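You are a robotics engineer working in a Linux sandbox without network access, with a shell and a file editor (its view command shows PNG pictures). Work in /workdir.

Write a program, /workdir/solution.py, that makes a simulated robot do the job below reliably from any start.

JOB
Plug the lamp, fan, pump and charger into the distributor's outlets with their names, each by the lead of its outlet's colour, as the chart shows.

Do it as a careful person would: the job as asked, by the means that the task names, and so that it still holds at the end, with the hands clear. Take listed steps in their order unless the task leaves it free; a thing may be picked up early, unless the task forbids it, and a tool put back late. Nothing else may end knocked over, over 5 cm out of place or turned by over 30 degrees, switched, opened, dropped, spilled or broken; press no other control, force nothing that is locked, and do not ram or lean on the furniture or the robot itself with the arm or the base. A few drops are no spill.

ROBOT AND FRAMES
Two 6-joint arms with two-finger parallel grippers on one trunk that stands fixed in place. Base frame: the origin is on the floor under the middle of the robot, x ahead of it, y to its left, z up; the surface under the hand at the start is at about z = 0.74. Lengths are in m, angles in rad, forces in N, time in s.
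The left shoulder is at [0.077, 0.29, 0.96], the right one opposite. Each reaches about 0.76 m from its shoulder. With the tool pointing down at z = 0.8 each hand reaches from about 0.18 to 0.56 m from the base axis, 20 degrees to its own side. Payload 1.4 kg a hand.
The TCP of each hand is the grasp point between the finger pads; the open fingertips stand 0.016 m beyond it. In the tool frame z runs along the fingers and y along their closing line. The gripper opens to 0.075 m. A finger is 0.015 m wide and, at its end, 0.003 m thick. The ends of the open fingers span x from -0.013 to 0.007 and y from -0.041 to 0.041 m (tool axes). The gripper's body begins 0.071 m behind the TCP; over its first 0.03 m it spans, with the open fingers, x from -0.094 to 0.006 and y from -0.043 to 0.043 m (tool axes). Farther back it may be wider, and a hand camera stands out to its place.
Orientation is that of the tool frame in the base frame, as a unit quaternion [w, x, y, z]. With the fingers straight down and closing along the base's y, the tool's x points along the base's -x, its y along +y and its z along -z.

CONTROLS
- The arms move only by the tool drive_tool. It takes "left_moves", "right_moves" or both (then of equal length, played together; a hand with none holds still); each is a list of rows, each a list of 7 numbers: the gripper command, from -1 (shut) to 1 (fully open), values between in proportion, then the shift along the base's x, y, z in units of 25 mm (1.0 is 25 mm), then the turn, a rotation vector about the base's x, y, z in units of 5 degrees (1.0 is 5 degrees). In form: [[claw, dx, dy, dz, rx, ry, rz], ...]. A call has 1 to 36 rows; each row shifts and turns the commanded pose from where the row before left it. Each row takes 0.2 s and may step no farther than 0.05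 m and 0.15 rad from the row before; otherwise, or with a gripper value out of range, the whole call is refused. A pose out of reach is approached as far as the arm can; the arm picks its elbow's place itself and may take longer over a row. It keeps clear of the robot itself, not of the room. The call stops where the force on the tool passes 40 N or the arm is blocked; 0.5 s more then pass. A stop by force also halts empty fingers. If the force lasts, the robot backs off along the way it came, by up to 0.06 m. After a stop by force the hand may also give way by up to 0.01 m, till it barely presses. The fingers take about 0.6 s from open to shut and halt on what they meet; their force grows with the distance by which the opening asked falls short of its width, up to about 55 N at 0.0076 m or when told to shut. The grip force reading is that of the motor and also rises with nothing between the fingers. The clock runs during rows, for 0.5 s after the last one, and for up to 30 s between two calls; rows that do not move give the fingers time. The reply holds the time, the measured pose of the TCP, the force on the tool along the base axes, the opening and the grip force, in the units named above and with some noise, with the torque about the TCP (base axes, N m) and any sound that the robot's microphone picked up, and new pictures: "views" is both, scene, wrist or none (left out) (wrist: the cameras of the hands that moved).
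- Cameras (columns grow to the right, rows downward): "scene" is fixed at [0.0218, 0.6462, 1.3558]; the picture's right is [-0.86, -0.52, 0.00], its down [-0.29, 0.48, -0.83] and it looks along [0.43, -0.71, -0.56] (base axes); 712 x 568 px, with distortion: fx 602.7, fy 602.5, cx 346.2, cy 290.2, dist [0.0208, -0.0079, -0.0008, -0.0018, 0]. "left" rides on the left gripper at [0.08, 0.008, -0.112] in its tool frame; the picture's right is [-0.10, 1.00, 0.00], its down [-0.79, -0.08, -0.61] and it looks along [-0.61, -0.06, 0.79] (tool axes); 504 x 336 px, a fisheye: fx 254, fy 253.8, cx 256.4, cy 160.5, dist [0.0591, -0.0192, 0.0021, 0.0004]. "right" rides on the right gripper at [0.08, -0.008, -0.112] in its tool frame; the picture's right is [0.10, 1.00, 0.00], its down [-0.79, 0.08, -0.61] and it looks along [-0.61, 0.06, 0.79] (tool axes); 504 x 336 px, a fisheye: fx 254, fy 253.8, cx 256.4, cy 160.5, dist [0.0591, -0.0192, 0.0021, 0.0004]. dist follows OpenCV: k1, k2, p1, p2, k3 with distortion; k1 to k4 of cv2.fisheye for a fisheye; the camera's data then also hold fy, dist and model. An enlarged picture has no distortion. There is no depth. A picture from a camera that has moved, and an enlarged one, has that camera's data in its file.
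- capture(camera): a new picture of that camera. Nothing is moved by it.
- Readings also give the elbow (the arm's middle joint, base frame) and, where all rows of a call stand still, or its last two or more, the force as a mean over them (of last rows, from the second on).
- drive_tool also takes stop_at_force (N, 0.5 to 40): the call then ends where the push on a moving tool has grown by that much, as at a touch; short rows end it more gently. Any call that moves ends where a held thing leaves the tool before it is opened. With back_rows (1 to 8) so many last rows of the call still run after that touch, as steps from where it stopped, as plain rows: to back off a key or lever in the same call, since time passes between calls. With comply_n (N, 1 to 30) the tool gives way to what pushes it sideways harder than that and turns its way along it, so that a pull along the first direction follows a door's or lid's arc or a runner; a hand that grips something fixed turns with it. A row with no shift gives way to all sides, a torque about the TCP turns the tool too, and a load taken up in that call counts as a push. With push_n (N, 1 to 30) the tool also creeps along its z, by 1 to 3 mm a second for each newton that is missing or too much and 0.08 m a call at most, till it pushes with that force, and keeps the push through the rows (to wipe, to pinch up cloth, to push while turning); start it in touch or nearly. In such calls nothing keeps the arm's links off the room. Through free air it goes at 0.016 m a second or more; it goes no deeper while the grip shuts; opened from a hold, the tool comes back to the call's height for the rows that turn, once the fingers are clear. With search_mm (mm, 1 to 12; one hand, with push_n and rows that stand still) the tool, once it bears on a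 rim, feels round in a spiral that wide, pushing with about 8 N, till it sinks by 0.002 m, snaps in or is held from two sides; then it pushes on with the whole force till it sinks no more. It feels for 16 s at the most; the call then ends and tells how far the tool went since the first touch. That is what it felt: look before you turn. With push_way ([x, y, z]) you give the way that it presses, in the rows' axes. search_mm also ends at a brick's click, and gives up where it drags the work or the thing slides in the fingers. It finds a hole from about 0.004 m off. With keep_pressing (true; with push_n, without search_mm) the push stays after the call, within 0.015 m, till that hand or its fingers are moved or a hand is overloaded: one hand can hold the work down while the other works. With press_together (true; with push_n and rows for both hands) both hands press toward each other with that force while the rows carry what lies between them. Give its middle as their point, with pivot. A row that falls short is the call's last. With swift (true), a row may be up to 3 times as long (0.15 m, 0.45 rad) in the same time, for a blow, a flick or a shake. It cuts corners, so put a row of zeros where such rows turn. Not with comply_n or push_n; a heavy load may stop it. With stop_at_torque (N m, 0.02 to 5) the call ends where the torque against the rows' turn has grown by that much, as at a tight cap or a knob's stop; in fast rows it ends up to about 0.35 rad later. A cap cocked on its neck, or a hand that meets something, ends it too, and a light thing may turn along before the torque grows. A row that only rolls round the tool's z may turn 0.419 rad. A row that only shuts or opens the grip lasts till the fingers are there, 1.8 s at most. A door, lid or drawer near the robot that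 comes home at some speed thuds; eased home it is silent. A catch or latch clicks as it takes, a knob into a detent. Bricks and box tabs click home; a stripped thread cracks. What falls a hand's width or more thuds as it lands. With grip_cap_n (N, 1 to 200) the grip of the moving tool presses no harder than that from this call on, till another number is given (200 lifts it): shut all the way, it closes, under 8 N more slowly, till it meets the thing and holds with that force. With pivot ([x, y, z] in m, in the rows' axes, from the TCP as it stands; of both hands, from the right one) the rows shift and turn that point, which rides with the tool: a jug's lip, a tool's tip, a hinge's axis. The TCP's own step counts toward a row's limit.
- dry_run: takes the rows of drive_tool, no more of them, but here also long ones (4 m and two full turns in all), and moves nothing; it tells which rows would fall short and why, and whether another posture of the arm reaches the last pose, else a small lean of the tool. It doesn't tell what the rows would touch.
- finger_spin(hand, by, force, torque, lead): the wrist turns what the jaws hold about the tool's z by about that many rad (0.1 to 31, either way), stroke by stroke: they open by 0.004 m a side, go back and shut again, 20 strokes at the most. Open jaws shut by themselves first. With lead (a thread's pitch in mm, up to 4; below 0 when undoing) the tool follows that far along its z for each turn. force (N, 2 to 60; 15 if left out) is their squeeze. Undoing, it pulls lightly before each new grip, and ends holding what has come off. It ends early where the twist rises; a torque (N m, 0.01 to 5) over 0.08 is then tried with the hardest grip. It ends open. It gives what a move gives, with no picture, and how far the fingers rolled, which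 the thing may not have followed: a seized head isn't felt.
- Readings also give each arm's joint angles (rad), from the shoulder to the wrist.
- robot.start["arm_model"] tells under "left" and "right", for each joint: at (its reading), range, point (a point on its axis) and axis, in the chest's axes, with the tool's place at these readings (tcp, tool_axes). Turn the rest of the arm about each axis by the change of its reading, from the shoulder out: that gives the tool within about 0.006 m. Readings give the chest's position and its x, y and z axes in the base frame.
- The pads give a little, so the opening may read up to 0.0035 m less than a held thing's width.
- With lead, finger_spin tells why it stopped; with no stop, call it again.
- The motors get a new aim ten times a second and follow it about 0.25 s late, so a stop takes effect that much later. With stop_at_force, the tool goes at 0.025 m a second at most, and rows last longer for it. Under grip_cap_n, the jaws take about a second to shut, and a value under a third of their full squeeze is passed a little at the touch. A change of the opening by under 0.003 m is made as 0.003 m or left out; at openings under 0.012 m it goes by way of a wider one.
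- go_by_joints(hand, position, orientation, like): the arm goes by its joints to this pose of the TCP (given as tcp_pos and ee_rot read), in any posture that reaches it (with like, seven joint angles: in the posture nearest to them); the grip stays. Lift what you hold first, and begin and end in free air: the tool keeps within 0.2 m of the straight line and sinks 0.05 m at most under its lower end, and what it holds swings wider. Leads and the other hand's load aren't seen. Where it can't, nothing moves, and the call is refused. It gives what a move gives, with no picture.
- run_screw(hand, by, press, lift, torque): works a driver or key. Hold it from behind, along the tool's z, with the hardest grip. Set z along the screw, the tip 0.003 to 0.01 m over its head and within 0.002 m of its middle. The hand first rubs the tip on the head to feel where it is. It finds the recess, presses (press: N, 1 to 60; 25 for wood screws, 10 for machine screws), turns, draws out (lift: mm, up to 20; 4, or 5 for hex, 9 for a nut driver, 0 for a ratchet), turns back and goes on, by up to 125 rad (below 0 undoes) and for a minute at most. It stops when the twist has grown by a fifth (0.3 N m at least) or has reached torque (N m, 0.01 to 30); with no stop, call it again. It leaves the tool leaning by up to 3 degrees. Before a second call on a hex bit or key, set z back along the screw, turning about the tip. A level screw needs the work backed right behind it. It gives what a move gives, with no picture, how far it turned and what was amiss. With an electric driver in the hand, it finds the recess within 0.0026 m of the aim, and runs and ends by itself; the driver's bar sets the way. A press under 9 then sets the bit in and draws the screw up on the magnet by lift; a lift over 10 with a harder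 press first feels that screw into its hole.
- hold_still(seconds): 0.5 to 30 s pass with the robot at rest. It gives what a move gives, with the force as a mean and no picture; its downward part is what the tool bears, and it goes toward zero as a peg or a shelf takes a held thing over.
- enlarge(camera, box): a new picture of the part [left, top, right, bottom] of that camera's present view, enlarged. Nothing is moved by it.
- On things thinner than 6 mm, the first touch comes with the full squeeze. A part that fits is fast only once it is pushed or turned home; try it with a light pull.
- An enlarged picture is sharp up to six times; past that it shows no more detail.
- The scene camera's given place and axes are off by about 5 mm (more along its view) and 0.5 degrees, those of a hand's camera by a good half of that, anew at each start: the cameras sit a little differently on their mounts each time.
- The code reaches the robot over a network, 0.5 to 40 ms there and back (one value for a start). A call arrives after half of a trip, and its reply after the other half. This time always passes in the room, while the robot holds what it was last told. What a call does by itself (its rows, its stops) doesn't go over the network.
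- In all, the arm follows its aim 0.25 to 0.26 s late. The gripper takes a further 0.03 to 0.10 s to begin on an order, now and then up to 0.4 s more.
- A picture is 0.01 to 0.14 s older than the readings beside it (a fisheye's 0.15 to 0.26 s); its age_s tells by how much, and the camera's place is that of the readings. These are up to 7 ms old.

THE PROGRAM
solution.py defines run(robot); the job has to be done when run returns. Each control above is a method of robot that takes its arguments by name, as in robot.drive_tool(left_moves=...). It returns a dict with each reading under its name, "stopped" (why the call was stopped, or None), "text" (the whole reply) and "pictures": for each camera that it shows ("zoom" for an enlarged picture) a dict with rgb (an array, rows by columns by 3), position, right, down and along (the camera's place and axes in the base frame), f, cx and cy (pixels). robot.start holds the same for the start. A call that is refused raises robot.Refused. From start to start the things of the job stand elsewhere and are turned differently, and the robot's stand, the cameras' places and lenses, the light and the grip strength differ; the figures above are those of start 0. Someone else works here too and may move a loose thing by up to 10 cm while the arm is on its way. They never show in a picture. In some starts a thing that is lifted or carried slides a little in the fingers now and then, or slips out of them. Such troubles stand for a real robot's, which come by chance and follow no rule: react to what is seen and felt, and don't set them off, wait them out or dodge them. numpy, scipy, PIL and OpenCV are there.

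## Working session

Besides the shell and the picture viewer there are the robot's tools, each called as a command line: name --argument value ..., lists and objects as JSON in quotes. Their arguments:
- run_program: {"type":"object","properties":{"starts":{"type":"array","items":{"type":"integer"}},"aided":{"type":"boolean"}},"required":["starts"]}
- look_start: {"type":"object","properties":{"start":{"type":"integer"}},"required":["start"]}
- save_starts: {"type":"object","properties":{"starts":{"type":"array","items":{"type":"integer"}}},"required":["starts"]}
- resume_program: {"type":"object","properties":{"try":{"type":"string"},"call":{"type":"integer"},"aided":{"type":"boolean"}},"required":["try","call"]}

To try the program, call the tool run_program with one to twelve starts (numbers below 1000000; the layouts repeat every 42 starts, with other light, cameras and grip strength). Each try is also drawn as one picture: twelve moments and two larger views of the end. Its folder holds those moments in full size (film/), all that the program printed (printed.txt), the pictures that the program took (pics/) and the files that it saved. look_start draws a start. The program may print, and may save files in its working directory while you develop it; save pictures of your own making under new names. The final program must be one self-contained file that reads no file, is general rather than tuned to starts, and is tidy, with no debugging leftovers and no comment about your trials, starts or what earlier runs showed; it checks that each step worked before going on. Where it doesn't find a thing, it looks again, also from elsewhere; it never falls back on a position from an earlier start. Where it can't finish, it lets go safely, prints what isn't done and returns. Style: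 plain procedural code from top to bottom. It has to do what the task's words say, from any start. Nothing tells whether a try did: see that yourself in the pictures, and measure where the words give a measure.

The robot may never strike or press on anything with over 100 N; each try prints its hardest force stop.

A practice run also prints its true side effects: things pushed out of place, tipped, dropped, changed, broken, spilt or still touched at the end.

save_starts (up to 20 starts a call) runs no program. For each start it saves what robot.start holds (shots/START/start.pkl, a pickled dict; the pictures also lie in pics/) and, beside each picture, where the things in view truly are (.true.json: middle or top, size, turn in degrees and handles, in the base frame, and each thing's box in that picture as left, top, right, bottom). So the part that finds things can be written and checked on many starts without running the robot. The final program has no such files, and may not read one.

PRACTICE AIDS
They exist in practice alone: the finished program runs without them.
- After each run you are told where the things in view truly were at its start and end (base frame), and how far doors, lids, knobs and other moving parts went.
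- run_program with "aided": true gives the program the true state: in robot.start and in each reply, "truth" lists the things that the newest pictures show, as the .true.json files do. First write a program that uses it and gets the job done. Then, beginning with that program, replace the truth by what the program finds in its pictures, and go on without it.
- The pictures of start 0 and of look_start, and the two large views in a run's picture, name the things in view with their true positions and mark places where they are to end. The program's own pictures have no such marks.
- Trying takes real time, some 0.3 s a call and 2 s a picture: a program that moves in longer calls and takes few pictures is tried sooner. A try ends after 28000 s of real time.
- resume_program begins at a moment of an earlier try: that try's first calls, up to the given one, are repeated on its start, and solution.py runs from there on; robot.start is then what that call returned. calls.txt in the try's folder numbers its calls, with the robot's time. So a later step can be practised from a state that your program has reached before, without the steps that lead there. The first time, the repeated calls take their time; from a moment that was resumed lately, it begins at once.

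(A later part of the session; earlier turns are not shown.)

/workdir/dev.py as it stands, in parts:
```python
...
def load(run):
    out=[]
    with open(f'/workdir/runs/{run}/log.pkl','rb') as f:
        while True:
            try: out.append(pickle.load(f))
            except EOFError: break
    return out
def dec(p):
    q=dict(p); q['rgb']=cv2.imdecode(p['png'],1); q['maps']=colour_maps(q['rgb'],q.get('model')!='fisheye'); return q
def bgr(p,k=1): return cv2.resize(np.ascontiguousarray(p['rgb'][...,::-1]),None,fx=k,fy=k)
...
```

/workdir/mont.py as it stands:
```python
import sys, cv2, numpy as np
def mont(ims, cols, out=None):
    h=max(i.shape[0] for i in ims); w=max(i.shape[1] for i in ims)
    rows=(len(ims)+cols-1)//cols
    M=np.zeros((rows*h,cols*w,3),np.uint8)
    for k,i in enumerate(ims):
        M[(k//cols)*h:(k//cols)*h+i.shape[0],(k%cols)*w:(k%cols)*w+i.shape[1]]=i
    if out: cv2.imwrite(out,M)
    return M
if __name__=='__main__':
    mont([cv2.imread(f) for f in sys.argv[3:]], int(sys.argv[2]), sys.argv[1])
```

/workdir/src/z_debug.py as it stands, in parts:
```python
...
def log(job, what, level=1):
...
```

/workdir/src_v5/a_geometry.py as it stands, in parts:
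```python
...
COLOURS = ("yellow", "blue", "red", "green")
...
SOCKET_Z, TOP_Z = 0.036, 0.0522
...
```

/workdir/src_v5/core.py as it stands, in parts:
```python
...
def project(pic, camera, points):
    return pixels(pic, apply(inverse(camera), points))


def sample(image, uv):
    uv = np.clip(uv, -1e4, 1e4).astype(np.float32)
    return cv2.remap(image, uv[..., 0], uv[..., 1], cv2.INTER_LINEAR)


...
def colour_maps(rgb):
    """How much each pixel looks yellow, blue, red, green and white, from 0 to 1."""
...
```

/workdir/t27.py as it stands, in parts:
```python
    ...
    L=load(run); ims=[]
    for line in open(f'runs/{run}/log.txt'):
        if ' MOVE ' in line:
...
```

View /workdir/v/a.png

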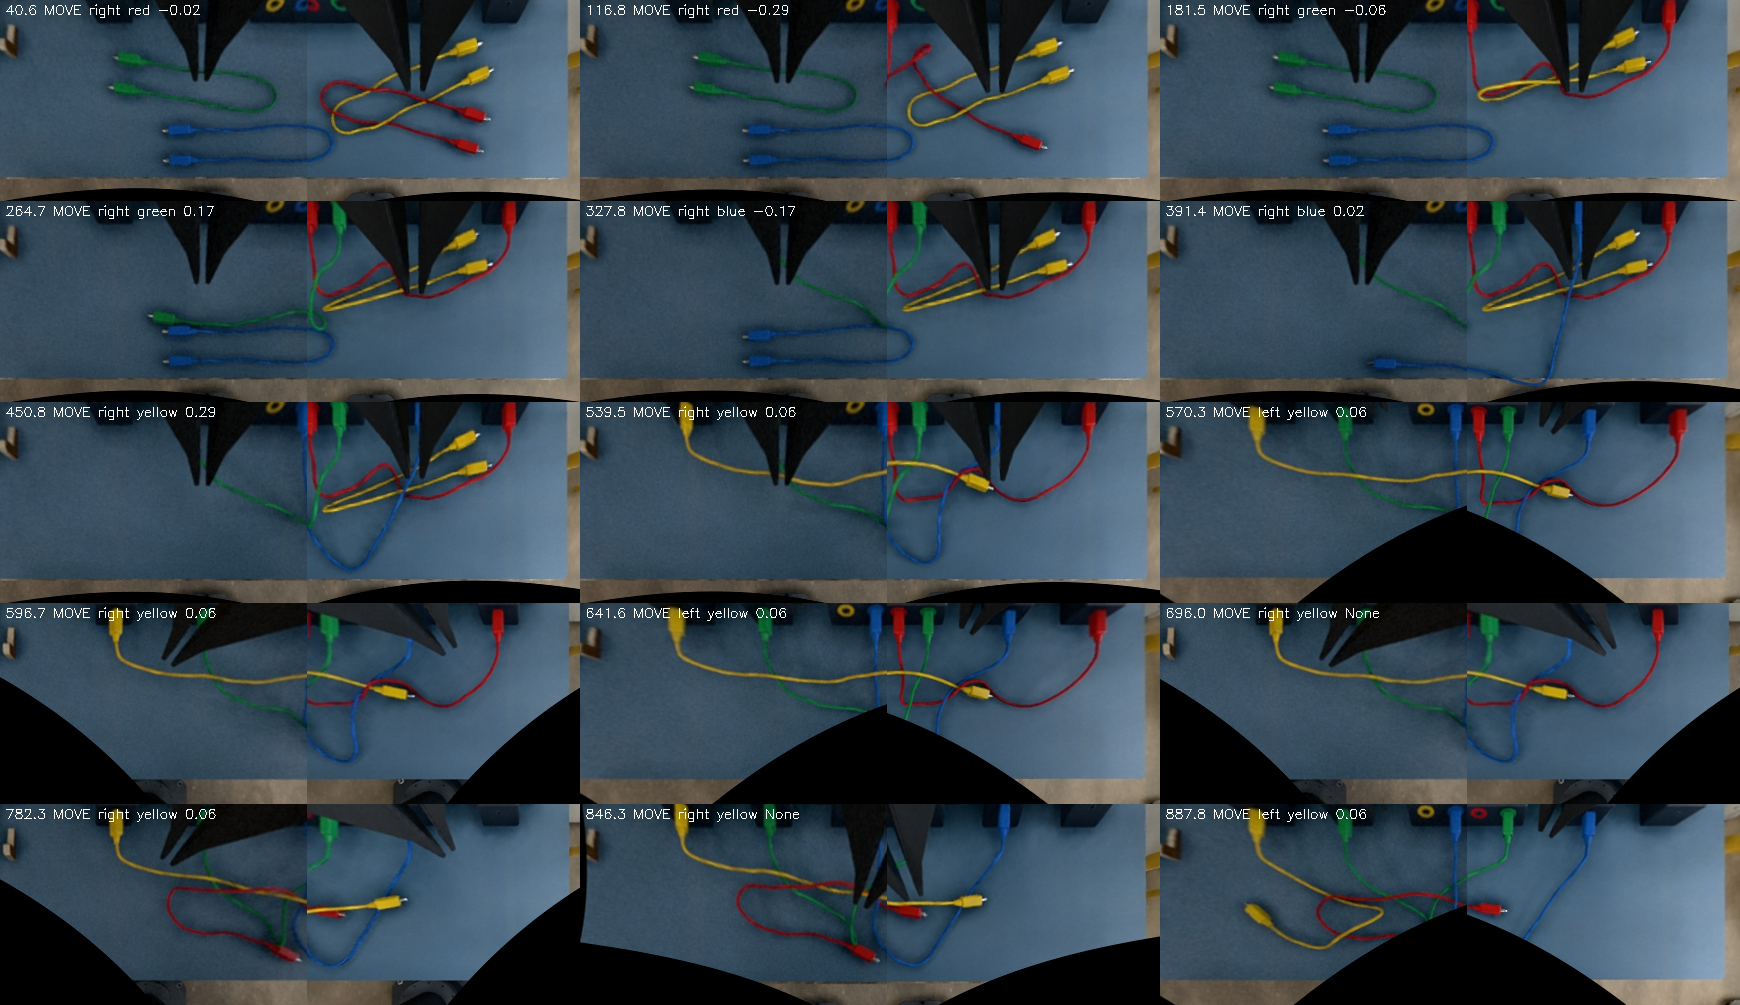

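View /workdir/v/h.png

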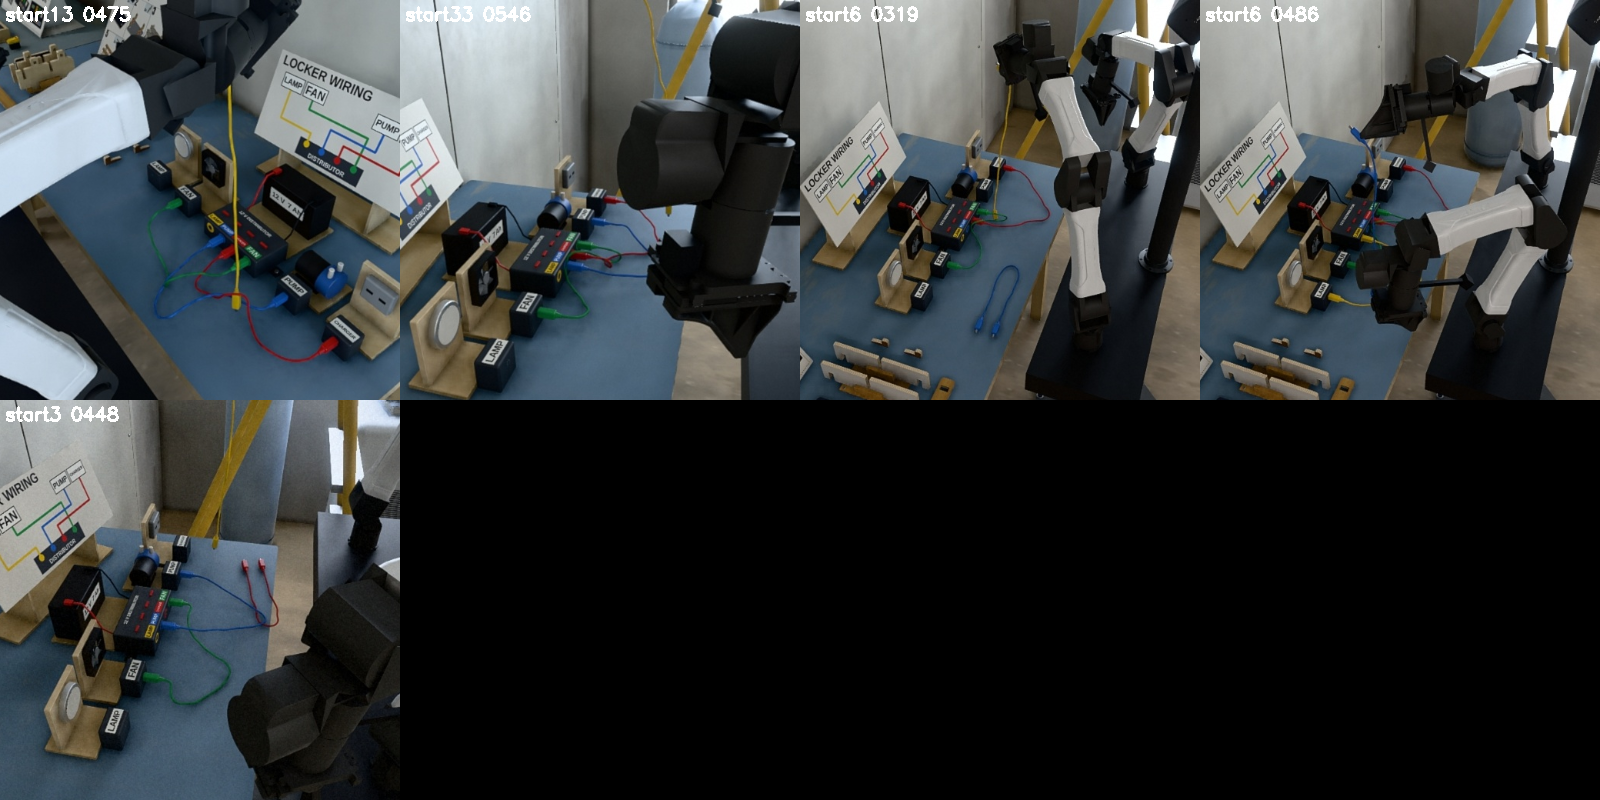

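```bash
cd /workdir && python3 - <<'E'
import glob,re
xs=[];n=0
for f in sorted(glob.glob('runs/0[12]*/log.txt')):
    L=open(f).read().splitlines(); snap=None
    for l in L:
        if ' MOVE ' in l: snap=None; pressed=False
        if re.search(r'press (24|28|31)',l):
            pressed=True
            if 'snap True' in l: snap=True
        m=re.search(r' socket (\S+) \((-?[\d.]+),.*share ([\d.]+) fill ([\d.]+) (TRUE .*)?',l)
        if m:
            x=float(m[2]); xs.append(x); n+=1
            if x<-17 or x>-15 or (pressed and not snap) or float(m[3])<0.5: print(f[5:-8],l[:150],'SNAP',snap,pressed)
            pressed=False
import numpy as np
print(n,np.percentile(xs,[1,5,25,50,75,95,99]))
E
```

```text
015_start13  383.8    socket -0.06 (-10.6,-59.9,36.2 h-0.2 p0.6) share 0.42 fill 1.00 TRUE [0.468, -0.15, 0.777] yaw -90.0 tilt 87 SNAP True True
015_start13  433.8    socket 0.06 (-14.7,60.4,36.0 h-0.1 p-1.0) share 0.89 fill 1.00 TRUE [0.469, -0.03, 0.777] yaw -90.0 tilt 88 SNAP True True
015_start24  104.5    socket 0.17 (-14.7,170.3,36.0 h-0.1 p-0.7) share 0.95 fill 1.00 TRUE [0.519, 0.18, 0.777] yaw -90.0 tilt 88 SNAP True True
015_start24  207.6    socket -0.29 (-8.7,-289.2,36.3 h0.1 p0.4) share 0.41 fill 1.00 TRUE [0.519, -0.28, 0.776] yaw -91.0 tilt 90 SNAP True True
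016_start1  141.8    socket -0.17 (-14.6,-169.3,36.3 h-0.3 p-0.8) share 0.95 fill 1.00 TRUE [0.468, -0.16, 0.777] yaw -90.0 tilt 87 SNAP True True
016_start1  491.1    socket -0.06 (-10.5,-60.2,36.7 h1.2 p0.5) share 0.29 fill 1.00 TRUE [0.469, -0.05, 0.776] yaw -90.0 tilt 91 SNAP True True
016_start13  201.4    socket -0.06 (-15.2,-60.0,36.1 h0.0 p-0.1) share 0.37 fill 1.00 TRUE [0.469, -0.15, 0.777] yaw -90.0 tilt 89 SNAP True True
016_start2  585.1    socket 0.17 (-16.0,170.0,36.0 h0.0 p0.0) share 0.00 fill 0.00 TRUE [0.545, 0.29, 0.756] yaw 155.0 tilt 90 SNAP None False
016_start2  707.7    socket -0.29 (-17.2,-289.8,36.6 h-0.4 p-0.3) share 0.94 fill 1.00 TRUE [0.469, -0.28, 0.776] yaw -91.0 tilt 91 SNAP None False
016_start2  727.4    socket 0.17 (-16.0,170.0,36.0 h0.0 p0.0) share 0.00 fill 0.00 TRUE [0.545, 0.29, 0.756] yaw 155.0 tilt 90 SNAP None False
016_start2  865.4    socket 0.17 (-16.0,170.0,36.0 h0.0 p0.0) share 0.00 fill 0.00 TRUE [0.545, 0.29, 0.756] yaw 155.0 tilt 90 SNAP None False
016_start24   88.2    socket -0.06 (-15.5,-59.9,36.2 h-0.7 p0.7) share 0.49 fill 1.00 TRUE [0.519, -0.05, 0.776] yaw -91.0 tilt 90 SNAP True True
016_start24  145.5    socket 0.17 (-14.6,170.1,35.9 h0.2 p-1.4) share 0.90 fill 1.00 TRUE [0.518, 0.18, 0.777] yaw 90.0 tilt 87 SNAP True True
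016_start24  308.3    socket 0.02 (-13.4,20.1,36.1 h-0.1 p0.3) share 0.56 fill 1.00 TRUE [0.519, 0.03, 0.777] yaw -90.0 tilt 89 SNAP True True
017_start10  572.1    socket -0.06 (-16.1,-60.1,36.2 h-0.1 p-0.0) share 0.43 fill 1.00 TRUE [0.469, -0.05, 0.776] yaw 90.0 tilt 90 SNAP True False
017_start12  256.1    socket 0.02 (-14.5,19.9,36.2 h0.1 p-0.5) share 0.52 fill 1.00 TRUE [0.518, 0.03, 0.777] yaw -90.0 tilt 87 SNAP True True
017_start12  673.8    socket 0.29 (-18.3,290.7,36.4 h-1.4 p-2.1) share 0.94 fill 1.00 TRUE [0.516, 0.301, 0.777] yaw 168.0 tilt 86 SNAP True True
017_start12  691.6    socket 0.29 (-18.9,290.1,35.9 h-0.2 p-0.1) share 0.04 fill 0.00 TRUE [0.492, 0.301, 0.747] yaw 22.0 tilt 90 SNAP True True
017_start12  778.7    socket 0.29 (-17.6,290.7,35.9 h-1.5 p-2.2) share 0.95 fill 1.00 TRUE [0.516, 0.301, 0.778] yaw -166.0 tilt 86 SNAP True True
017_start12  798.1    socket 0.29 (-15.3,289.9,36.0 h0.2 p-0.0) share 0.04 fill 0.00 TRUE [0.495, 0.295, 0.747] yaw 15.0 tilt 90 SNAP True True
017_start2  455.8    socket 0.17 (-14.3,170.1,36.1 h0.0 p-1.8) share 0.92 fill 1.00 TRUE [0.468, 0.18, 0.777] yaw -90.0 tilt 87 SNAP True True
017_start2 1151.3    socket -0.06 (-8.7,-60.2,36.3 h-0.3 p0.4) share 0.13 fill 0.26 TRUE [0.383, 0.015, 0.75] yaw -29.0 tilt 90 SNAP None False
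017_start2 1447.8    socket -0.06 (-9.4,-59.9,36.3 h-0.0 p0.4) share 0.13 fill 0.24 TRUE [0.408, 0.018, 0.749] yaw -26.0 tilt 90 SNAP None False
017_start2 1637.7    socket -0.06 (-9.1,-59.4,36.2 h0.8 p0.3) share 0.12 fill 0.26 TRUE [0.404, 0.023, 0.747] yaw -17.0 tilt 90 SNAP None False
017_start2 1640.3    socket -0.02 (-18.0,-19.9,36.1 h-0.1 p1.7) share 0.71 fill 1.00 TRUE [0.468, -0.01, 0.775] yaw -90.0 tilt 93 SNAP None False
017_start2 1662.7    socket -0.02 (-17.7,-20.0,36.2 h-0.1 p1.7) share 0.68 fill 1.00 TRUE [0.468, -0.01, 0.775] yaw -91.0 tilt 94 SNAP None True
017_start2 1688.7    socket -0.02 (-17.1,-20.0,36.1 h0.0 p1.0) share 0.67 fill 1.00 TRUE [0.468, -0.01, 0.775] yaw -90.0 tilt 93 SNAP None True
017_start2 1695.6    socket 0.02 (-17.9,20.3,36.0 h-0.6 p1.7) share 0.66 fill 1.00 TRUE [0.468, 0.03, 0.775] yaw -91.0 tilt 93 SNAP None False
017_start2 1722.0    socket 0.02 (-17.2,20.0,36.1 h-0.2 p1.5) share 0.65 fill 1.00 TRUE [0.468, 0.03, 0.775] yaw -90.0 tilt 93 SNAP None True
017_start21  544.2    socket -0.06 (-16.0,-60.2,36.2 h0.6 p-0.0) share 0.48 fill 1.00 TRUE [0.519, -0.05, 0.776] yaw -90.0 tilt 90 SNAP True True
017_start22  259.1    socket -0.02 (-14.6,-19.9,36.1 h0.0 p-0.6) share 0.61 fill 1.00 TRUE [0.395, -0.338, 0.778] yaw -135.0 tilt 86 SNAP True True
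017_start26   80.7    socket -0.02 (-14.9,-19.9,35.8 h0.1 p-1.1) share 0.64 fill 1.00 TRUE [0.468, -0.01, 0.777] yaw -90.0 tilt 88 SNAP True True
017_start26  322.5    socket 0.17 (-14.5,170.1,36.0 h-0.0 p-1.1) share 0.94 fill 1.00 TRUE [0.468, 0.18, 0.777] yaw -90.0 tilt 87 SNAP True True
017_start26  521.3    socket 0.02 (-18.4,20.8,35.9 h-1.3 p-0.6) share 0.79 fill 1.00 TRUE [0.465, 0.031, 0.777] yaw -92.0 tilt 88 SNAP True True
017_start26  545.4    socket 0.02 (-17.2,21.2,35.8 h-2.1 p-1.4) share 0.68 fill 1.00 TRUE [0.466, 0.031, 0.777] yaw -93.0 tilt 87 SNAP True True
017_start26  633.0    socket 0.02 (-17.6,21.1,36.0 h-2.1 p-1.0) share 0.74 fill 1.00 TRUE [0.466, 0.031, 0.777] yaw -93.0 tilt 88 SNAP True False
017_start26  658.6    socket 0.02 (-17.5,20.3,35.9 h-0.6 p-1.7) share 0.80 fill 1.00 TRUE [0.465, 0.03, 0.777] yaw -91.0 tilt 87 SNAP True True
017_start26  682.0    socket 0.02 (-17.4,20.7,35.8 h-1.6 p-1.5) share 0.80 fill 1.00 TRUE [0.466, 0.031, 0.777] yaw -92.0 tilt 87 SNAP True True
017_start26  709.7    socket 0.17 (-14.6,171.2,36.1 h0.3 p-1.3) share 0.97 fill 1.00 TRUE [0.468, 0.18, 0.777] yaw -90.0 tilt 88 SNAP True False
017_start3  754.5    socket -0.06 (-7.8,-60.0,36.2 h0.1 p0.4) share 0.08 fill 0.31 TRUE [0.469, 0.13, 0.776] yaw -91.0 tilt 91 SNAP None False
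017_start3  756.8    socket -0.02 (-13.3,-20.0,36.1 h0.1 p0.1) share 0.03 fill 0.31 TRUE [0.377, -0.33, 0.747] yaw -107.0 tilt 90 SNAP None False
017_start3  772.7    socket 0.29 (-16.0,290.0,36.0 h0.0 p0.0) share 0.00 fill 0.00 TRUE [0.469, 0.02, 0.776] yaw -90.0 tilt 90 SNAP None False
017_start3 1197.6    socket -0.29 (-16.0,-290.0,36.0 h0.0 p0.0) share 0.00 fill 0.00 TRUE [0.188, -0.26, 0.009] yaw -28.0 tilt 96 SNAP True False
017_start3 1206.5    socket -0.02 (-8.9,-19.9,36.3 h0.2 p0.5) share 0.12 fill 0.26 TRUE [0.188, -0.261, 0.009] yaw -28.0 tilt 96 SNAP True False
017_start3 1300.7    socket -0.29 (-16.0,-290.0,36.0 h0.0 p0.0) share 0.00 fill 0.00 TRUE [0.188, -0.261, 0.009] yaw -28.0 tilt 96 SNAP True False
017_start3 1309.3    socket -0.02 (-9.4,-20.2,36.2 h-0.9 p0.2) share 0.09 fill 0.25 TRUE [0.188, -0.261, 0.009] yaw -28.0 tilt 96 SNAP True False
019_start12  110.8    socket -0.02 (-14.9,-20.0,36.2 h0.1 p0.3) share 0.54 fill 1.00 TRUE [0.519, -0.01, 0.777] yaw -90.0 tilt 89 SNAP True True
019_start12  621.3    socket -0.29 (-17.1,-289.7,35.9 h0.0 p0.7) share 0.94 fill 1.00 TRUE [0.518, -0.28, 0.775] yaw -90.0 tilt 93 SNAP True False
019_start12  637.3    socket 0.02 (-10.0,20.0,36.2 h0.2 p0.3) share 0.32 fill 1.00 TRUE [0.519, 0.03, 0.776] yaw -90.0 tilt 89 SNAP True False
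019_start22   93.5    socket -0.06 (-10.3,-59.9,36.5 h0.5 p0.4) share 0.32 fill 1.00 TRUE [0.367, -0.367, 0.777] yaw -135.0 tilt 87 SNAP True True
019_start22  232.8    socket -0.02 (-14.9,-20.0,36.2 h-0.2 p0.2) share 0.49 fill 1.00 TRUE [0.395, -0.338, 0.777] yaw -135.0 tilt 88 SNAP True True
019_start22  649.4    socket -0.17 (-16.0,-170.0,36.0 h0.0 p0.0) share 0.00 fill 0.00 TRUE [0.177, -0.134, 0.053] yaw 106.0 tilt 90 SNAP None False
019_start22  652.2    socket -0.06 (-14.9,-60.0,36.2 h-0.2 p-0.0) share 0.54 fill 1.00 TRUE [0.367, -0.367, 0.777] yaw -135.0 tilt 87 SNAP None False
019_start22  656.7    socket 0.02 (-9.1,20.3,36.2 h0.0 p0.2) share 0.10 fill 0.26 TRUE [0.197, -0.11, 0.053] yaw 30.0 tilt 90 SNAP None False
019_start22  747.4    socket -0.17 (-16.0,-170.0,36.0 h0.0 p0.0) share 0.00 fill 0.00 TRUE [0.177, -0.134, 0.053] yaw 109.0 tilt 90 SNAP None False
019_start22  749.8    socket -0.06 (-14.9,-60.0,36.2 h-0.1 p-0.1) share 0.49 fill 1.00 TRUE [0.367, -0.367, 0.777] yaw -135.0 tilt 87 SNAP None False
019_start22  754.4    socket 0.02 (-9.1,20.3,36.3 h0.3 p0.5) share 0.10 fill 0.25 TRUE [0.197, -0.11, 0.053] yaw 31.0 tilt 90 SNAP None False
019_start22  845.2    socket -0.17 (-16.0,-170.0,36.0 h0.0 p0.0) share 0.00 fill 0.00 TRUE [0.177, -0.134, 0.053] yaw 111.0 tilt 90 SNAP None False
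019_start22  848.2    socket -0.06 (-14.8,-60.0,36.2 h-0.1 p-0.1) share 0.56 fill 1.00 TRUE [0.367, -0.367, 0.777] yaw -135.0 tilt 87 SNAP None False
019_start22  850.5    socket -0.02 (-9.8,-19.9,36.2 h-0.0 p0.3) share 0.35 fill 1.00 TRUE [0.395, -0.338, 0.777] yaw -135.0 tilt 88 SNAP None False
019_start22  853.0    socket 0.02 (-9.2,20.2,36.2 h0.1 p0.3) share 0.10 fill 0.26 TRUE [0.197, -0.11, 0.053] yaw 30.0 tilt 90 SNAP None False
019_start26  234.0    socket -0.06 (-15.8,-60.6,36.2 h0.6 p-0.1) share 0.41 fill 1.00 TRUE [0.469, -0.051, 0.776] yaw -89.0 tilt 89 SNAP True True
019_start26  300.8    socket 0.17 (-14.8,170.0,36.1 h0.2 p-0.5) share 0.89 fill 1.00 TRUE [0.469, 0.18, 0.776] yaw 90.0 tilt 90 SNAP True True
019_start26  369.1    socket 0.29 (-14.5,290.0,36.0 h0.5 p-2.5) share 0.93 fill 1.00 TRUE [0.468, 0.3, 0.777] yaw -90.0 tilt 87 SNAP True True
019_start26  559.1    socket -0.17 (-14.6,-169.7,36.0 h-0.4 p0.0) share 0.97 fill 1.00 TRUE [0.469, -0.16, 0.776] yaw -90.0 tilt 89 SNAP True False
019_start26  562.0    socket -0.06 (-15.7,-60.5,36.0 h0.7 p-0.2) share 0.49 fill 1.00 TRUE [0.469, -0.051, 0.776] yaw -89.0 tilt 90 SNAP True False
019_start26  577.0    socket 0.17 (-14.6,170.2,35.8 h0.2 p-0.1) share 0.95 fill 1.00 TRUE [0.469, 0.18, 0.776] yaw 90.0 tilt 90 SNAP True False
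019_start3  159.9    socket 0.02 (-15.3,20.0,36.1 h-0.1 p-0.0) share 0.41 fill 1.00 TRUE [0.469, -0.02, 0.776] yaw -90.0 tilt 89 SNAP True True
019_start3 1224.4    socket -0.17 (-16.0,-170.0,36.0 h0.0 p0.0) share 0.00 fill 0.00 TRUE [0.19, 0.385, 0.781] yaw -12.0 tilt 11 SNAP None False
019_start3 1239.1    socket 0.02 (-8.5,19.8,36.3 h-0.4 p0.5) share 0.13 fill 0.23 TRUE [0.275, 0.014, 0.748] yaw -27.0 tilt 88 SNAP None False
019_start3 1241.9    socket 0.06 (-17.7,60.9,36.0 h-2.4 p0.5) share 0.92 fill 1.00 TRUE [0.467, 0.021, 0.775] yaw -93.0 tilt 92 SNAP None False
019_start3 1257.3    socket 0.06 (-17.1,60.2,36.3 h-0.5 p0.5) share 0.90 fill 1.00 TRUE [0.468, 0.02, 0.775] yaw -91.0 tilt 92 SNAP None True
019_start3 1260.5    socket 0.17 (-16.0,170.0,36.0 h0.0 p0.0) share 0.00 fill 0.00 TRUE [0.468, -0.1, 0.775] yaw 12.0 tilt 92 SNAP None False
019_start3 1871.6    socket -0.17 (-16.0,-170.0,36.0 h0.0 p0.0) share 0.00 fill 0.00 TRUE [0.204, 0.39, 0.792] yaw -6.0 tilt 14 SNAP None False
019_start3 1886.2    socket 0.02 (-8.9,19.9,36.3 h-0.3 p0.5) share 0.10 fill 0.23 TRUE [0.345, 0.061, 0.747] yaw 3.0 tilt 90 SNAP None False
019_start3 1892.1    socket 0.17 (-16.0,170.0,36.0 h0.0 p0.0) share 0.00 fill 0.00 TRUE [0.468, -0.1, 0.775] yaw 12.0 tilt 92 SNAP None False
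019_start3 2511.4    socket -0.17 (-16.0,-170.0,36.0 h0.0 p0.0) share 0.00 fill 0.00 TRUE [0.208, 0.389, 0.794] yaw -4.0 tilt 11 SNAP None False
019_start3 2525.9    socket 0.02 (-8.8,19.6,36.1 h0.7 p0.2) share 0.12 fill 0.25 TRUE [0.381, 0.074, 0.748] yaw 12.0 tilt 89 SNAP None False
019_start3 2531.8    socket 0.17 (-16.0,170.0,36.0 h0.0 p0.0) share 0.00 fill 0.00 TRUE [0.468, -0.1, 0.775] yaw 12.0 tilt 92 SNAP None False
019_start8  664.5    socket -0.06 (-15.0,-60.4,36.2 h-0.8 p0.2) share 0.41 fill 1.00 TRUE [0.469, -0.05, 0.776] yaw -90.0 tilt 89 SNAP True True
019_start8  735.6    socket -0.17 (-14.8,-169.8,35.9 h-0.2 p0.8) share 0.96 fill 1.00 TRUE [0.469, -0.16, 0.776] yaw -91.0 tilt 90 SNAP True False
019_start8  738.3    socket -0.06 (-9.9,-60.0,36.2 h0.1 p0.4) share 0.33 fill 1.00 TRUE [0.469, -0.05, 0.776] yaw -90.0 tilt 89 SNAP True False
019_start8  754.0    socket 0.17 (-14.8,170.2,35.7 h0.2 p-0.2) share 0.97 fill 1.00 TRUE [0.469, 0.18, 0.776] yaw -90.0 tilt 90 SNAP True False
021_start3  866.6    socket 0.02 (-16.0,19.7,36.2 h0.8 p0.2) share 0.49 fill 1.00 TRUE [0.469, -0.02, 0.776] yaw -89.0 tilt 90 SNAP True False
021_start8 1040.0    socket -0.29 (-16.0,-290.0,36.0 h0.0 p0.0) share 0.00 fill 0.00 TRUE [0.222, 0.171, 0.552] yaw 69.0 tilt 3 SNAP None False
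021_start8 1052.3    socket -0.02 (-8.9,-19.3,36.3 h0.6 p0.4) share 0.09 fill 0.25 TRUE [0.222, 0.171, 0.552] yaw 69.0 tilt 3 SNAP None False
021_start8 1062.0    socket 0.06 (-14.7,60.0,36.6 h-1.3 p0.6) share 0.91 fill 1.00 TRUE [0.468, 0.07, 0.776] yaw -91.0 tilt 91 SNAP None False
023_start13  330.1    socket 0.17 (-14.8,170.3,36.0 h0.3 p-0.0) share 0.92 fill 1.00 TRUE [0.469, 0.08, 0.776] yaw -90.0 tilt 89 SNAP True True
023_start13  709.4    socket -0.17 (-16.0,-170.0,36.0 h0.0 p0.0) share 0.00 fill 0.00 TRUE [0.468, -0.07, 0.777] yaw -11.0 tilt 87 SNAP True False
023_start13  723.0    socket 0.02 (-14.8,19.7,36.2 h0.9 p-0.2) share 0.53 fill 1.00 TRUE [0.468, -0.07, 0.777] yaw -11.0 tilt 87 SNAP True False
023_start13  728.1    socket 0.17 (-14.8,169.8,36.0 h0.6 p-0.5) share 0.99 fill 1.00 TRUE [0.469, 0.08, 0.776] yaw -90.0 tilt 89 SNAP True False
023_start13  887.0    socket -0.17 (-14.8,-169.6,36.1 h-0.3 p-1.0) share 0.97 fill 1.00 TRUE [0.468, -0.26, 0.777] yaw 16.0 tilt 88 SNAP True True
023_start13  893.0    socket -0.17 (-14.8,-169.2,36.2 h-0.4 p-1.0) share 0.97 fill 1.00 TRUE [0.468, -0.26, 0.777] yaw 16.0 tilt 88 SNAP True False
023_start13  906.4    socket 0.02 (-9.2,19.7,36.2 h0.1 p0.2) share 0.10 fill 0.27 TRUE [0.468, -0.26, 0.777] yaw 16.0 tilt 88 SNAP True False
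023_start13 1045.2    socket -0.17 (-16.0,-170.0,36.0 h0.0 p0.0) share 0.00 fill 0.00 TRUE [0.469, -0.07, 0.776] yaw -9.0 tilt 89 SNAP True False
023_start13 1058.2    socket 0.02 (-10.2,19.8,36.3 h0.8 p0.4) share 0.31 fill 1.00 TRUE [0.469, -0.07, 0.776] yaw -9.0 tilt 89 SNAP True False
023_start13 1322.8    socket 0.02 (-8.5,19.9,36.2 h-0.1 p0.2) share 0.13 fill 0.23 TRUE [0.469, -0.26, 0.776] yaw -91.0 tilt 90 SNAP True False
023_start13 1327.5    socket 0.17 (-16.0,170.0,36.0 h0.0 p0.0) share 0.00 fill 0.00 TRUE [0.404, -0.015, 0.758] yaw -153.0 tilt 47 SNAP True False
023_start13 1330.2    socket 0.29 (-17.9,288.3,36.4 h4.1 p-1.5) share 0.95 fill 1.00 TRUE [0.467, 0.198, 0.776] yaw -86.0 tilt 89 SNAP True False
023_start13 1342.8    socket 0.29 (-18.9,288.9,35.8 h2.4 p1.6) share 0.85 fill 0.98 TRUE [0.466, 0.199, 0.775] yaw -87.0 tilt 92 SNAP True False
023_start13 1617.8    socket 0.02 (-9.3,20.0,36.2 h-0.0 p0.2) share 0.09 fill 0.24 TRUE [0.469, -0.26, 0.776] yaw -92.0 tilt 90 SNAP None False
023_start13 1622.7    socket 0.17 (-16.0,170.0,36.0 h0.0 p0.0) share 0.00 fill 0.00 TRUE [0.405, -0.016, 0.758] yaw -152.0 tilt 47 SNAP None False
023_start13 1625.3    socket 0.29 (-19.5,288.5,35.7 h3.6 p1.6) share 0.91 fill 1.00 TRUE [0.466, 0.198, 0.775] yaw -85.0 tilt 93 SNAP None False
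023_start13 1636.7    socket 0.29 (-19.4,288.9,35.8 h2.2 p1.8) share 0.85 fill 1.00 TRUE [0.466, 0.199, 0.775] yaw -87.0 tilt 93 SNAP None False
023_start22  358.0    socket -0.06 (-13.4,-59.7,36.2 h1.1 p0.2) share 0.38 fill 1.00 TRUE [0.366, -0.366, 0.777] yaw -135.0 tilt 86 SNAP True True
023_start22  936.9    socket -0.29 (-16.0,-290.0,36.0 h0.0 p0.0) share 0.00 fill 0.00 TRUE [0.323, -0.398, 0.752] yaw -17.0 tilt 71 SNAP None False
023_start22  940.6    socket -0.17 (-16.0,-170.0,36.0 h0.0 p0.0) share 0.00 fill 0.00 TRUE [0.598, -0.046, 0.747] yaw -80.0 tilt 90 SNAP None False
023_start22  943.3    socket -0.06 (-9.7,-59.7,36.3 h-0.2 p0.4) share 0.12 fill 0.25 TRUE [0.504, -0.253, 0.747] yaw -88.0 tilt 90 SNAP None False
023_start22  945.6    socket -0.02 (-9.3,-19.4,36.2 h0.1 p0.2) share 0.09 fill 0.28 TRUE [0.323, -0.398, 0.752] yaw -17.0 tilt 71 SNAP None False
023_start22  947.9    socket 0.02 (-9.0,20.5,36.3 h0.3 p0.4) share 0.14 fill 0.26 TRUE [0.598, -0.046, 0.747] yaw -80.0 tilt 90 SNAP None False
023_start22  950.1    socket 0.06 (-8.9,60.0,36.2 h-0.1 p0.3) share 0.12 fill 0.26 TRUE [0.267, -0.323, 0.747] yaw -53.0 tilt 90 SNAP None False
023_start22  955.9    socket 0.29 (-16.0,290.0,36.0 h0.0 p0.0) share 0.00 fill 0.00 TRUE [0.267, -0.323, 0.747] yaw -53.0 tilt 90 SNAP None False
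023_start22 1083.8    socket -0.06 (-15.6,-59.8,36.5 h-0.6 p0.4) share 0.49 fill 1.00 TRUE [0.367, -0.366, 0.777] yaw 45.0 tilt 88 SNAP True True
023_start3  116.3    socket -0.06 (-16.6,-60.0,36.4 h0.1 p-0.2) share 0.47 fill 1.00 TRUE [0.469, -0.1, 0.776] yaw -90.0 tilt 91 SNAP True True
023_start33  365.8    socket -0.17 (-17.5,-169.9,36.6 h0.1 p0.3) share 0.89 fill 1.00 TRUE [0.468, -0.16, 0.776] yaw -90.0 tilt 91 SNAP True True
023_start33  867.2    socket -0.29 (-16.0,-290.0,36.0 h0.0 p0.0) share 0.00 fill 0.00 TRUE [0.469, -0.01, 0.776] yaw -90.0 tilt 90 SNAP True False
023_start33  870.1    socket -0.17 (-16.0,-170.0,36.0 h0.0 p0.0) share 0.00 fill 0.00 TRUE [0.469, 0.03, 0.775] yaw 161.0 tilt 91 SNAP True False
023_start33 1088.7    socket -0.29 (-16.0,-290.0,36.0 h0.0 p0.0) share 0.00 fill 0.00 TRUE [0.465, -0.01, 0.775] yaw -89.0 tilt 91 SNAP None False
023_start33 1091.4    socket -0.17 (-16.0,-170.0,36.0 h0.0 p0.0) share 0.00 fill 0.00 TRUE [0.469, 0.03, 0.776] yaw 101.0 tilt 90 SNAP None False
023_start33 1093.8    socket -0.06 (-9.1,-59.9,36.2 h0.3 p0.2) share 0.13 fill 0.26 TRUE [0.281, -0.122, 0.747] yaw -165.0 tilt 89 SNAP None False
023_start33 1096.0    socket -0.02 (-19.7,-20.3,36.1 h0.9 p0.2) share 0.72 fill 1.00 TRUE [0.465, -0.01, 0.775] yaw -89.0 tilt 91 SNAP None False
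023_start33 1114.0    socket -0.02 (-16.9,-19.9,36.1 h-0.1 p1.0) share 0.63 fill 1.00 TRUE [0.468, -0.01, 0.775] yaw -91.0 tilt 92 SNAP None True
023_start33 1807.5    socket -0.06 (-17.4,-61.3,36.2 h3.3 p1.3) share 0.67 fill 1.00 TRUE [0.468, -0.051, 0.775] yaw -131.0 tilt 92 SNAP True False
023_start33 1824.1    socket -0.02 (-9.1,-19.7,36.2 h-0.1 p0.2) share 0.08 fill 0.26 TRUE [0.469, -0.28, 0.776] yaw -92.0 tilt 90 SNAP True False
023_start33 1832.4    socket 0.02 (-8.7,19.6,36.2 h-0.0 p0.3) share 0.07 fill 0.23 TRUE [0.469, -0.16, 0.777] yaw -7.0 tilt 88 SNAP True False
023_start33 1837.3    socket 0.17 (-17.4,166.9,36.4 h8.5 p-0.8) share 0.92 fill 1.00 TRUE [0.468, 0.177, 0.776] yaw -81.0 tilt 90 SNAP True False
023_start6  658.0    socket -0.17 (-17.1,-170.1,36.6 h0.0 p0.3) share 0.90 fill 1.00 TRUE [0.468, -0.21, 0.776] yaw -90.0 tilt 91 SNAP True True
023_start6  740.4    socket -0.02 (-9.3,-19.7,36.2 h-0.5 p0.3) share 0.10 fill 0.27 TRUE [0.469, -0.33, 0.776] yaw -90.0 tilt 89 SNAP True False
023_start6  886.9    socket -0.29 (-16.0,-290.0,36.0 h0.0 p0.0) share 0.00 fill 0.00 TRUE [0.469, -0.06, 0.776] yaw -90.0 tilt 90 SNAP True False
023_start6 1050.2    socket -0.17 (-17.2,-171.2,36.2 h3.1 p-0.3) share 0.91 fill 1.00 TRUE [0.467, -0.211, 0.776] yaw -87.0 tilt 89 SNAP True False
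023_start6 1055.0    socket -0.02 (-9.1,-19.6,36.2 h0.7 p0.4) share 0.08 fill 0.30 TRUE [0.469, -0.33, 0.776] yaw -90.0 tilt 90 SNAP True False
023_start6 1063.4    socket 0.02 (-9.2,19.7,36.2 h-0.5 p0.3) share 0.10 fill 0.27 TRUE [0.467, -0.211, 0.776] yaw -87.0 tilt 89 SNAP True False
023_start6 1671.5    socket -0.29 (-17.4,-287.6,36.2 h-1.7 p-0.5) share 0.90 fill 1.00 TRUE [0.467, -0.329, 0.776] yaw -92.0 tilt 91 SNAP None False
023_start6 1687.0    socket -0.29 (-16.6,-290.1,36.5 h1.0 p-0.7) share 0.92 fill 1.00 TRUE [0.468, -0.33, 0.776] yaw -89.0 tilt 91 SNAP None True
023_start6 1689.7    socket -0.17 (-16.0,-170.0,36.0 h0.0 p0.0) share 0.00 fill 0.00 TRUE [0.374, -0.365, 0.75] yaw 76.0 tilt 90 SNAP None False
023_start6 1694.7    socket -0.02 (-9.0,-19.8,36.2 h0.3 p0.3) share 0.09 fill 0.27 TRUE [0.468, -0.33, 0.776] yaw -89.0 tilt 91 SNAP None False
023_start8  628.8    socket 0.17 (-14.8,170.0,35.7 h-0.1 p-0.2) share 0.99 fill 1.00 TRUE [0.469, 0.18, 0.776] yaw -90.0 tilt 90 SNAP True False
024_start13  936.0    socket 0.06 (-14.9,60.2,36.3 h-0.1 p0.6) share 0.81 fill 1.00 TRUE [0.469, -0.03, 0.776] yaw -149.0 tilt 91 SNAP True True
024_start33  491.5    socket 0.02 (-19.4,19.3,35.8 h1.5 p0.9) share 0.80 fill 1.00 TRUE [0.466, 0.029, 0.775] yaw -88.0 tilt 93 SNAP None True
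024_start33  506.6    socket 0.02 (-19.3,19.5,35.7 h1.2 p1.3) share 0.74 fill 1.00 TRUE [0.466, 0.029, 0.775] yaw -89.0 tilt 93 SNAP None True
024_start6  519.1    socket -0.17 (-14.8,-170.0,36.1 h-0.1 p-1.4) share 0.93 fill 1.00 TRUE [0.468, -0.21, 0.777] yaw -90.0 tilt 88 SNAP True True
613 [-18.84  -17.    -16.3   -16.    -15.5   -10.12   -8.812]
```

```bash
cd /workdir && cat dev.py | head -30; cat > t31.py <<'E'
import dev,sys,glob,re
from dev import *
out=[]
for f in sorted(glob.glob('runs/01[5-9]*/log.txt')+glob.glob('runs/02*/log.txt')):
    run=f.split('/')[1]; L=None
    for l in open(f):
        if ' MOVE ' in l:
            col=COLOURS.index(l.split()[3].split('-')[0]); y=l.split('->')[1].split()[0]
        if '   held ' in l and y!='None':
            L=L or load(run); t=float(l.split()[0]); e=min(L,key=lambda e:abs(e['time']-t))
            if len(e['pics'])<2: continue
            p=dec(e['pics'][1]); maps=colour_maps(p['rgb'],True)
            g=np.linspace(-0.008,0.008,17); P=np.array([[[-0.002,float(y)+a,SOCKET_Z+b] for a in g for b in g]])
            m=sample(np.ascontiguousarray(maps[...,:4]),project(p,p['camera'],P))[0].mean(0); own=m[col]; m[col]=0
            out.append((m.max(),run,t,col,int(m.argmax()),y,own))
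out.sort(reverse=True); print(len(out))
for o in out[:22]: print('%.3f'%o[0],*o[1:6],'%.2f'%o[6])
ims=[];seen=set()
for o in out[:40]:
    if (o[1],o[5]) in seen or o[0]<0.01: continue
    seen.add((o[1],o[5])); e=min(load(o[1]),key=lambda e:abs(e['time']-o[2])); im=cv2.resize(bgr(dec(e['pics'][1])),(300,300)); cv2.putText(im,f'{o[1]} {o[2]} {o[0]:.2f}',(3,16),0,0.5,(255,255,255),1); ims.append(im)
mont(ims[:10],5,'v/a.png')
E
rm -f v/*.png; time python3 t31.py
```

```text
import sys,pickle,glob,numpy as np,cv2,time
for f in sorted(glob.glob('/workdir/src/[a-h]_*.py')): exec(open(f).read(),globals())
from mont import mont
def log(job,what,level=1):
    if isinstance(what,str) and level<=LEVEL: print(what)
LEVEL=1
def load(run):
    out=[]
    with open(f'/workdir/runs/{run}/log.pkl','rb') as f:
        while True:
            try: out.append(pickle.load(f))
            except EOFError: break
    return out
def dec(p):
    q=dict(p); q['rgb']=cv2.imdecode(p['png'],1); q['maps']=colour_maps(q['rgb'],q.get('model')!='fisheye'); return q
def bgr(p,k=1): return cv2.resize(np.ascontiguousarray(p['rgb'][...,::-1]),None,fx=k,fy=k)
def drawplug(p,P,im,k=1,col=(255,0,255)):
    pts=plug_outline(p,P)[0]
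    for a in project(p,p['camera'],apply(P,np.r_[pts,[[0.027,0,0]]])): cv2.circle(im,(int((a[0]+.5)*k),int((a[1]+.5)*k)),1,col,-1)
    return im
def truth_plugs(e):
    out=[]
    for t in e['truth'] or []:
        if 'plug' in t['name']:
            out.append((t['name'].split()[0],e['bench']@level_pose(t['centre'],np.radians(t['yaw']+90)),t.get('tilt')))
    return out
def brief(p):
    return f"({p[0,3]*1e3:.1f},{p[1,3]*1e3:.1f},{p[2,3]*1e3:.1f} h{np.degrees(heading_of(p)):.1f} p{np.degrees(np.arcsin(p[2,0])):.1f})"
def true_plug(job,plug): return ''
def fake_job(start,e):
327
0.311 024_start33 437.0 1 3 0.02 0.46
0.309 024_start33 411.7 1 3 0.02 0.46
0.306 024_start33 462.2 1 3 0.02 0.46
0.275 024_start33 384.4 1 3 0.02 0.39
0.264 019_start3 725.6 3 1 0.17 0.30
0.227 017_start26 497.2 1 3 0.02 0.26
0.222 015_start2 316.9 1 3 0.02 0.40
0.172 019_start26 533.1 1 3 0.02 0.29
0.057 017_start21 181.8 1 2 0.02 0.63
0.041 023_start6 863.5 2 1 -0.02 0.44
0.033 024_start13 76.3 2 1 -0.02 0.56
0.032 019_start22 407.7 0 1 0.29 0.00
0.031 017_start2 965.6 3 1 -0.06 0.50
0.025 023_start8 403.5 2 1 -0.02 0.64
0.025 016_start2 121.4 2 1 -0.29 0.00
0.024 017_start22 376.1 0 1 0.29 0.00
0.021 019_start2 66.6 2 0 -0.02 0.33
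0.019 016_start24 237.3 2 1 -0.29 0.00
0.019 019_start22 389.8 0 1 0.29 0.00
0.019 017_start2 59.6 2 0 -0.02 0.32
0.018 023_start13 77.2 2 1 -0.02 0.46
0.016 019_start2 130.1 2 1 -0.29 0.00
real	0m17.624s
user	0m15.618s
sys	0m1.822s
```

View /workdir/v/a.png

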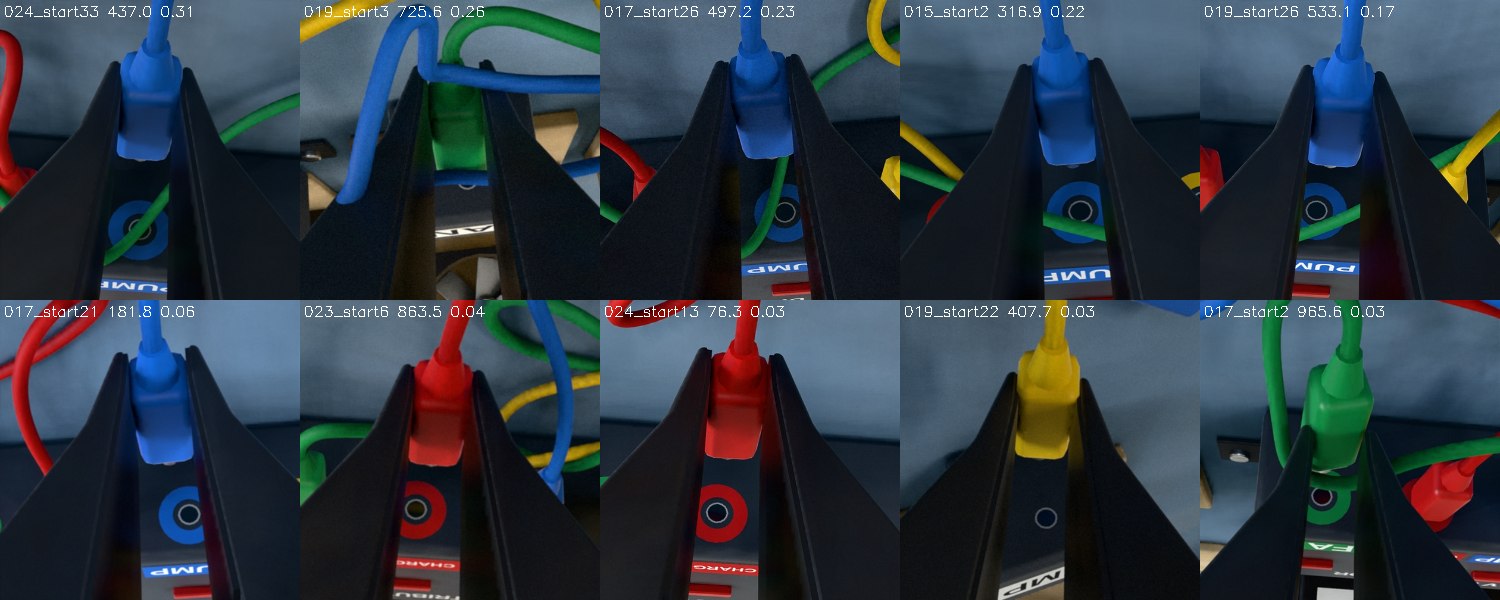

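```bash
cd /workdir && cat > t32.py <<'E'
# survey pictures (raw, both hands) after green's moves
import dev,sys,re
from dev import *
ims=[]
for run in sys.argv[1:]:
    L=load(run); M=[l for l in open(f'runs/{run}/log.txt') if ' MOVE ' in l]
    print(run,' '.join(l.split()[3][0]+l.split('->')[1].split()[0] for l in M))
    i=[k for k,l in enumerate(M) if 'green' in l]
    for k in (i[0],i[-1],i[-1]+1):
        t=float(M[k].split()[0]); es=[e for e in L if e['time']<=t+0.05 and len(e['pics'])==1 and e['pics'][0].get('model')=='fisheye'][-2:]
        cell=0.001
        xs,ys=np.meshgrid(np.arange(0.03,-0.24,-cell),np.arange(0.32,-0.2,-cell),indexing='ij')
        P=np.stack([xs,ys,np.full_like(xs,0.02)],-1); out=np.zeros(xs.shape+(3,),np.uint8)
        es=sorted(es,key=lambda e:e['pics'][0]['camera'][1,3])
        for e,m in zip(es,(ys<-0.12,ys>=-0.12)):
            p=e['pics'][0]; im=sample(bgr(dec(p)),project(p,p['camera'],P)); out[m]=im[m]
        cv2.putText(out,run+' '+' '.join(M[k].split()[:4])+' '+M[k].split('->')[1].split()[0],(5,260),0,0.45,(255,255,255),1); ims.append(out)
mont(ims,3,'v/a.png')
E
rm -f v/*.png; python3 t32.py 024_start33 019_start26 024_start6 019_start24 019_start1 2>&1 | tail; ls runs | tr '\n' ' '
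```

```text
024_start33 r-0.02 r-0.29 g-0.06 g0.17 b-0.17 b0.02 yNone y0.29 y0.06
019_start26 r-0.02 r-0.29 g-0.06 g0.17 y0.29 y0.06 b-0.17 b0.02
024_start6 r-0.02 r-0.29 g-0.06 g0.17 y0.29 y0.06 y0.06 b-0.17 b0.02
Traceback (most recent call last):
  File "/workdir/t32.py", line 6, in <module>
    L=load(run); M=[l for l in open(f'runs/{run}/log.txt') if ' MOVE ' in l]
  File "/workdir/dev.py", line 9, in load
    with open(f'/workdir/runs/{run}/log.pkl','rb') as f:
         ~~~~^^^^^^^^^^^^^^^^^^^^^^^^^^^^^^^^^^^^^
FileNotFoundError: [Errno 2] No such file or directory: '/workdir/runs/019_start24/log.pkl'
004_start0 005_start0 005_start13 005_start9 006_start0 007_start0 008_start0 009_start0 010_start0 011_start0 012_start0 013_start13 013_start2 013_start22 013_start24 014_start0 015_start1 015_start13 015_start2 015_start24 016_start1 016_start13 016_start2 016_start24 017_start10 017_start12 017_start2 017_start21 017_start22 017_start26 017_start3 017_start8 018_start8 019_start12 019_start2 019_start22 019_start26 019_start3 019_start8 020_start22 021_start3 021_start8 022_start12 022_start13 022_start17 022_start21 022_start27 022_start33 022_start38 022_start39 022_start41 022_start5 022_start6 022_start8 023_start13 023_start22 023_start3 023_start33 023_start6 023_start8 024_start13 024_start3 024_start33 024_start6 
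```

```bash
cd /workdir && python3 t32.py 024_start33 019_start26 024_start6 017_start26 016_start24 016_start1 2>&1 | tail; for r in runs/01[679]* runs/02[134]*; do echo -n "${r#runs/}: "; grep " MOVE " $r/log.txt | awk '{print substr($4,1,1)}' | uniq | tr -d '\n' | cut -c1-8; done | paste - - - -
```

```text
019_start26 r-0.02 r-0.29 g-0.06 g0.17 y0.29 y0.06 b-0.17 b0.02
024_start6 r-0.02 r-0.29 g-0.06 g0.17 y0.29 y0.06 y0.06 b-0.17 b0.02
017_start26 r-0.02 r-0.29 g-0.06 g0.17 y0.06 y0.29 b0.02 b-0.17
016_start24 g-0.06 g0.17 r-0.02 r-0.29 b0.02 b-0.17 y0.06 yNone y0.29 y0.29 yNone y0.29
016_start1 b0.02 b-0.17 y0.06 yNone y0.29 r-0.02 r-0.29 g-0.06 g0.17
Traceback (most recent call last):
  File "/workdir/t32.py", line 10, in <module>
    t=float(M[k].split()[0]); es=[e for e in L if e['time']<=t+0.05 and len(e['pics'])==1 and e['pics'][0].get('model')=='fisheye'][-2:]
            ~^^^
IndexError: list index out of range
016_start1: byrg	016_start13: bgyr	016_start2: rybg	016_start24: grby
017_start10: gbyr	017_start12: rbgy	017_start2: rybg	017_start21: rbyg
017_start22: gryrb	017_start26: rgyb	017_start3: bygrygyr	017_start8: b
019_start12: rgby	019_start2: rybg	019_start22: gryb	019_start26: rgyb
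019_start3: byrgbgbg	019_start8: byrg	021_start3: byrg	021_start8: bygr
023_start13: rgbybgb	023_start22: rgrgy	023_start3: gbyr	023_start33: rgbyrbrg
023_start6: rgybrbrb	023_start8: gbyry	024_start13: rgby	024_start3: gbyr
024_start33: rgby	024_start6: rgyb		
```

View /workdir/v/a.png

```text
The path /workdir/v/a.png does not exist. Please provide a valid path.
```

```bash
cd /workdir && python3 t32.py 024_start33 019_start26 024_start6 015_start2 024_start3 2>&1 | tail -2
```

```text
015_start2 r-0.29 g0.17 gNone g-0.06 g-0.06 gNone g-0.06 b0.02 b-0.17 yNone y0.06 y0.06 yNone y0.06 y0.29 yNone y0.29 yNone y0.29 yNone y0.29 yNone y0.29 yNone y0.29
024_start3 g-0.06 gNone g-0.06 g0.17 b-0.17 b0.02 yNone y0.29 y0.06 r-0.02 r-0.29
```

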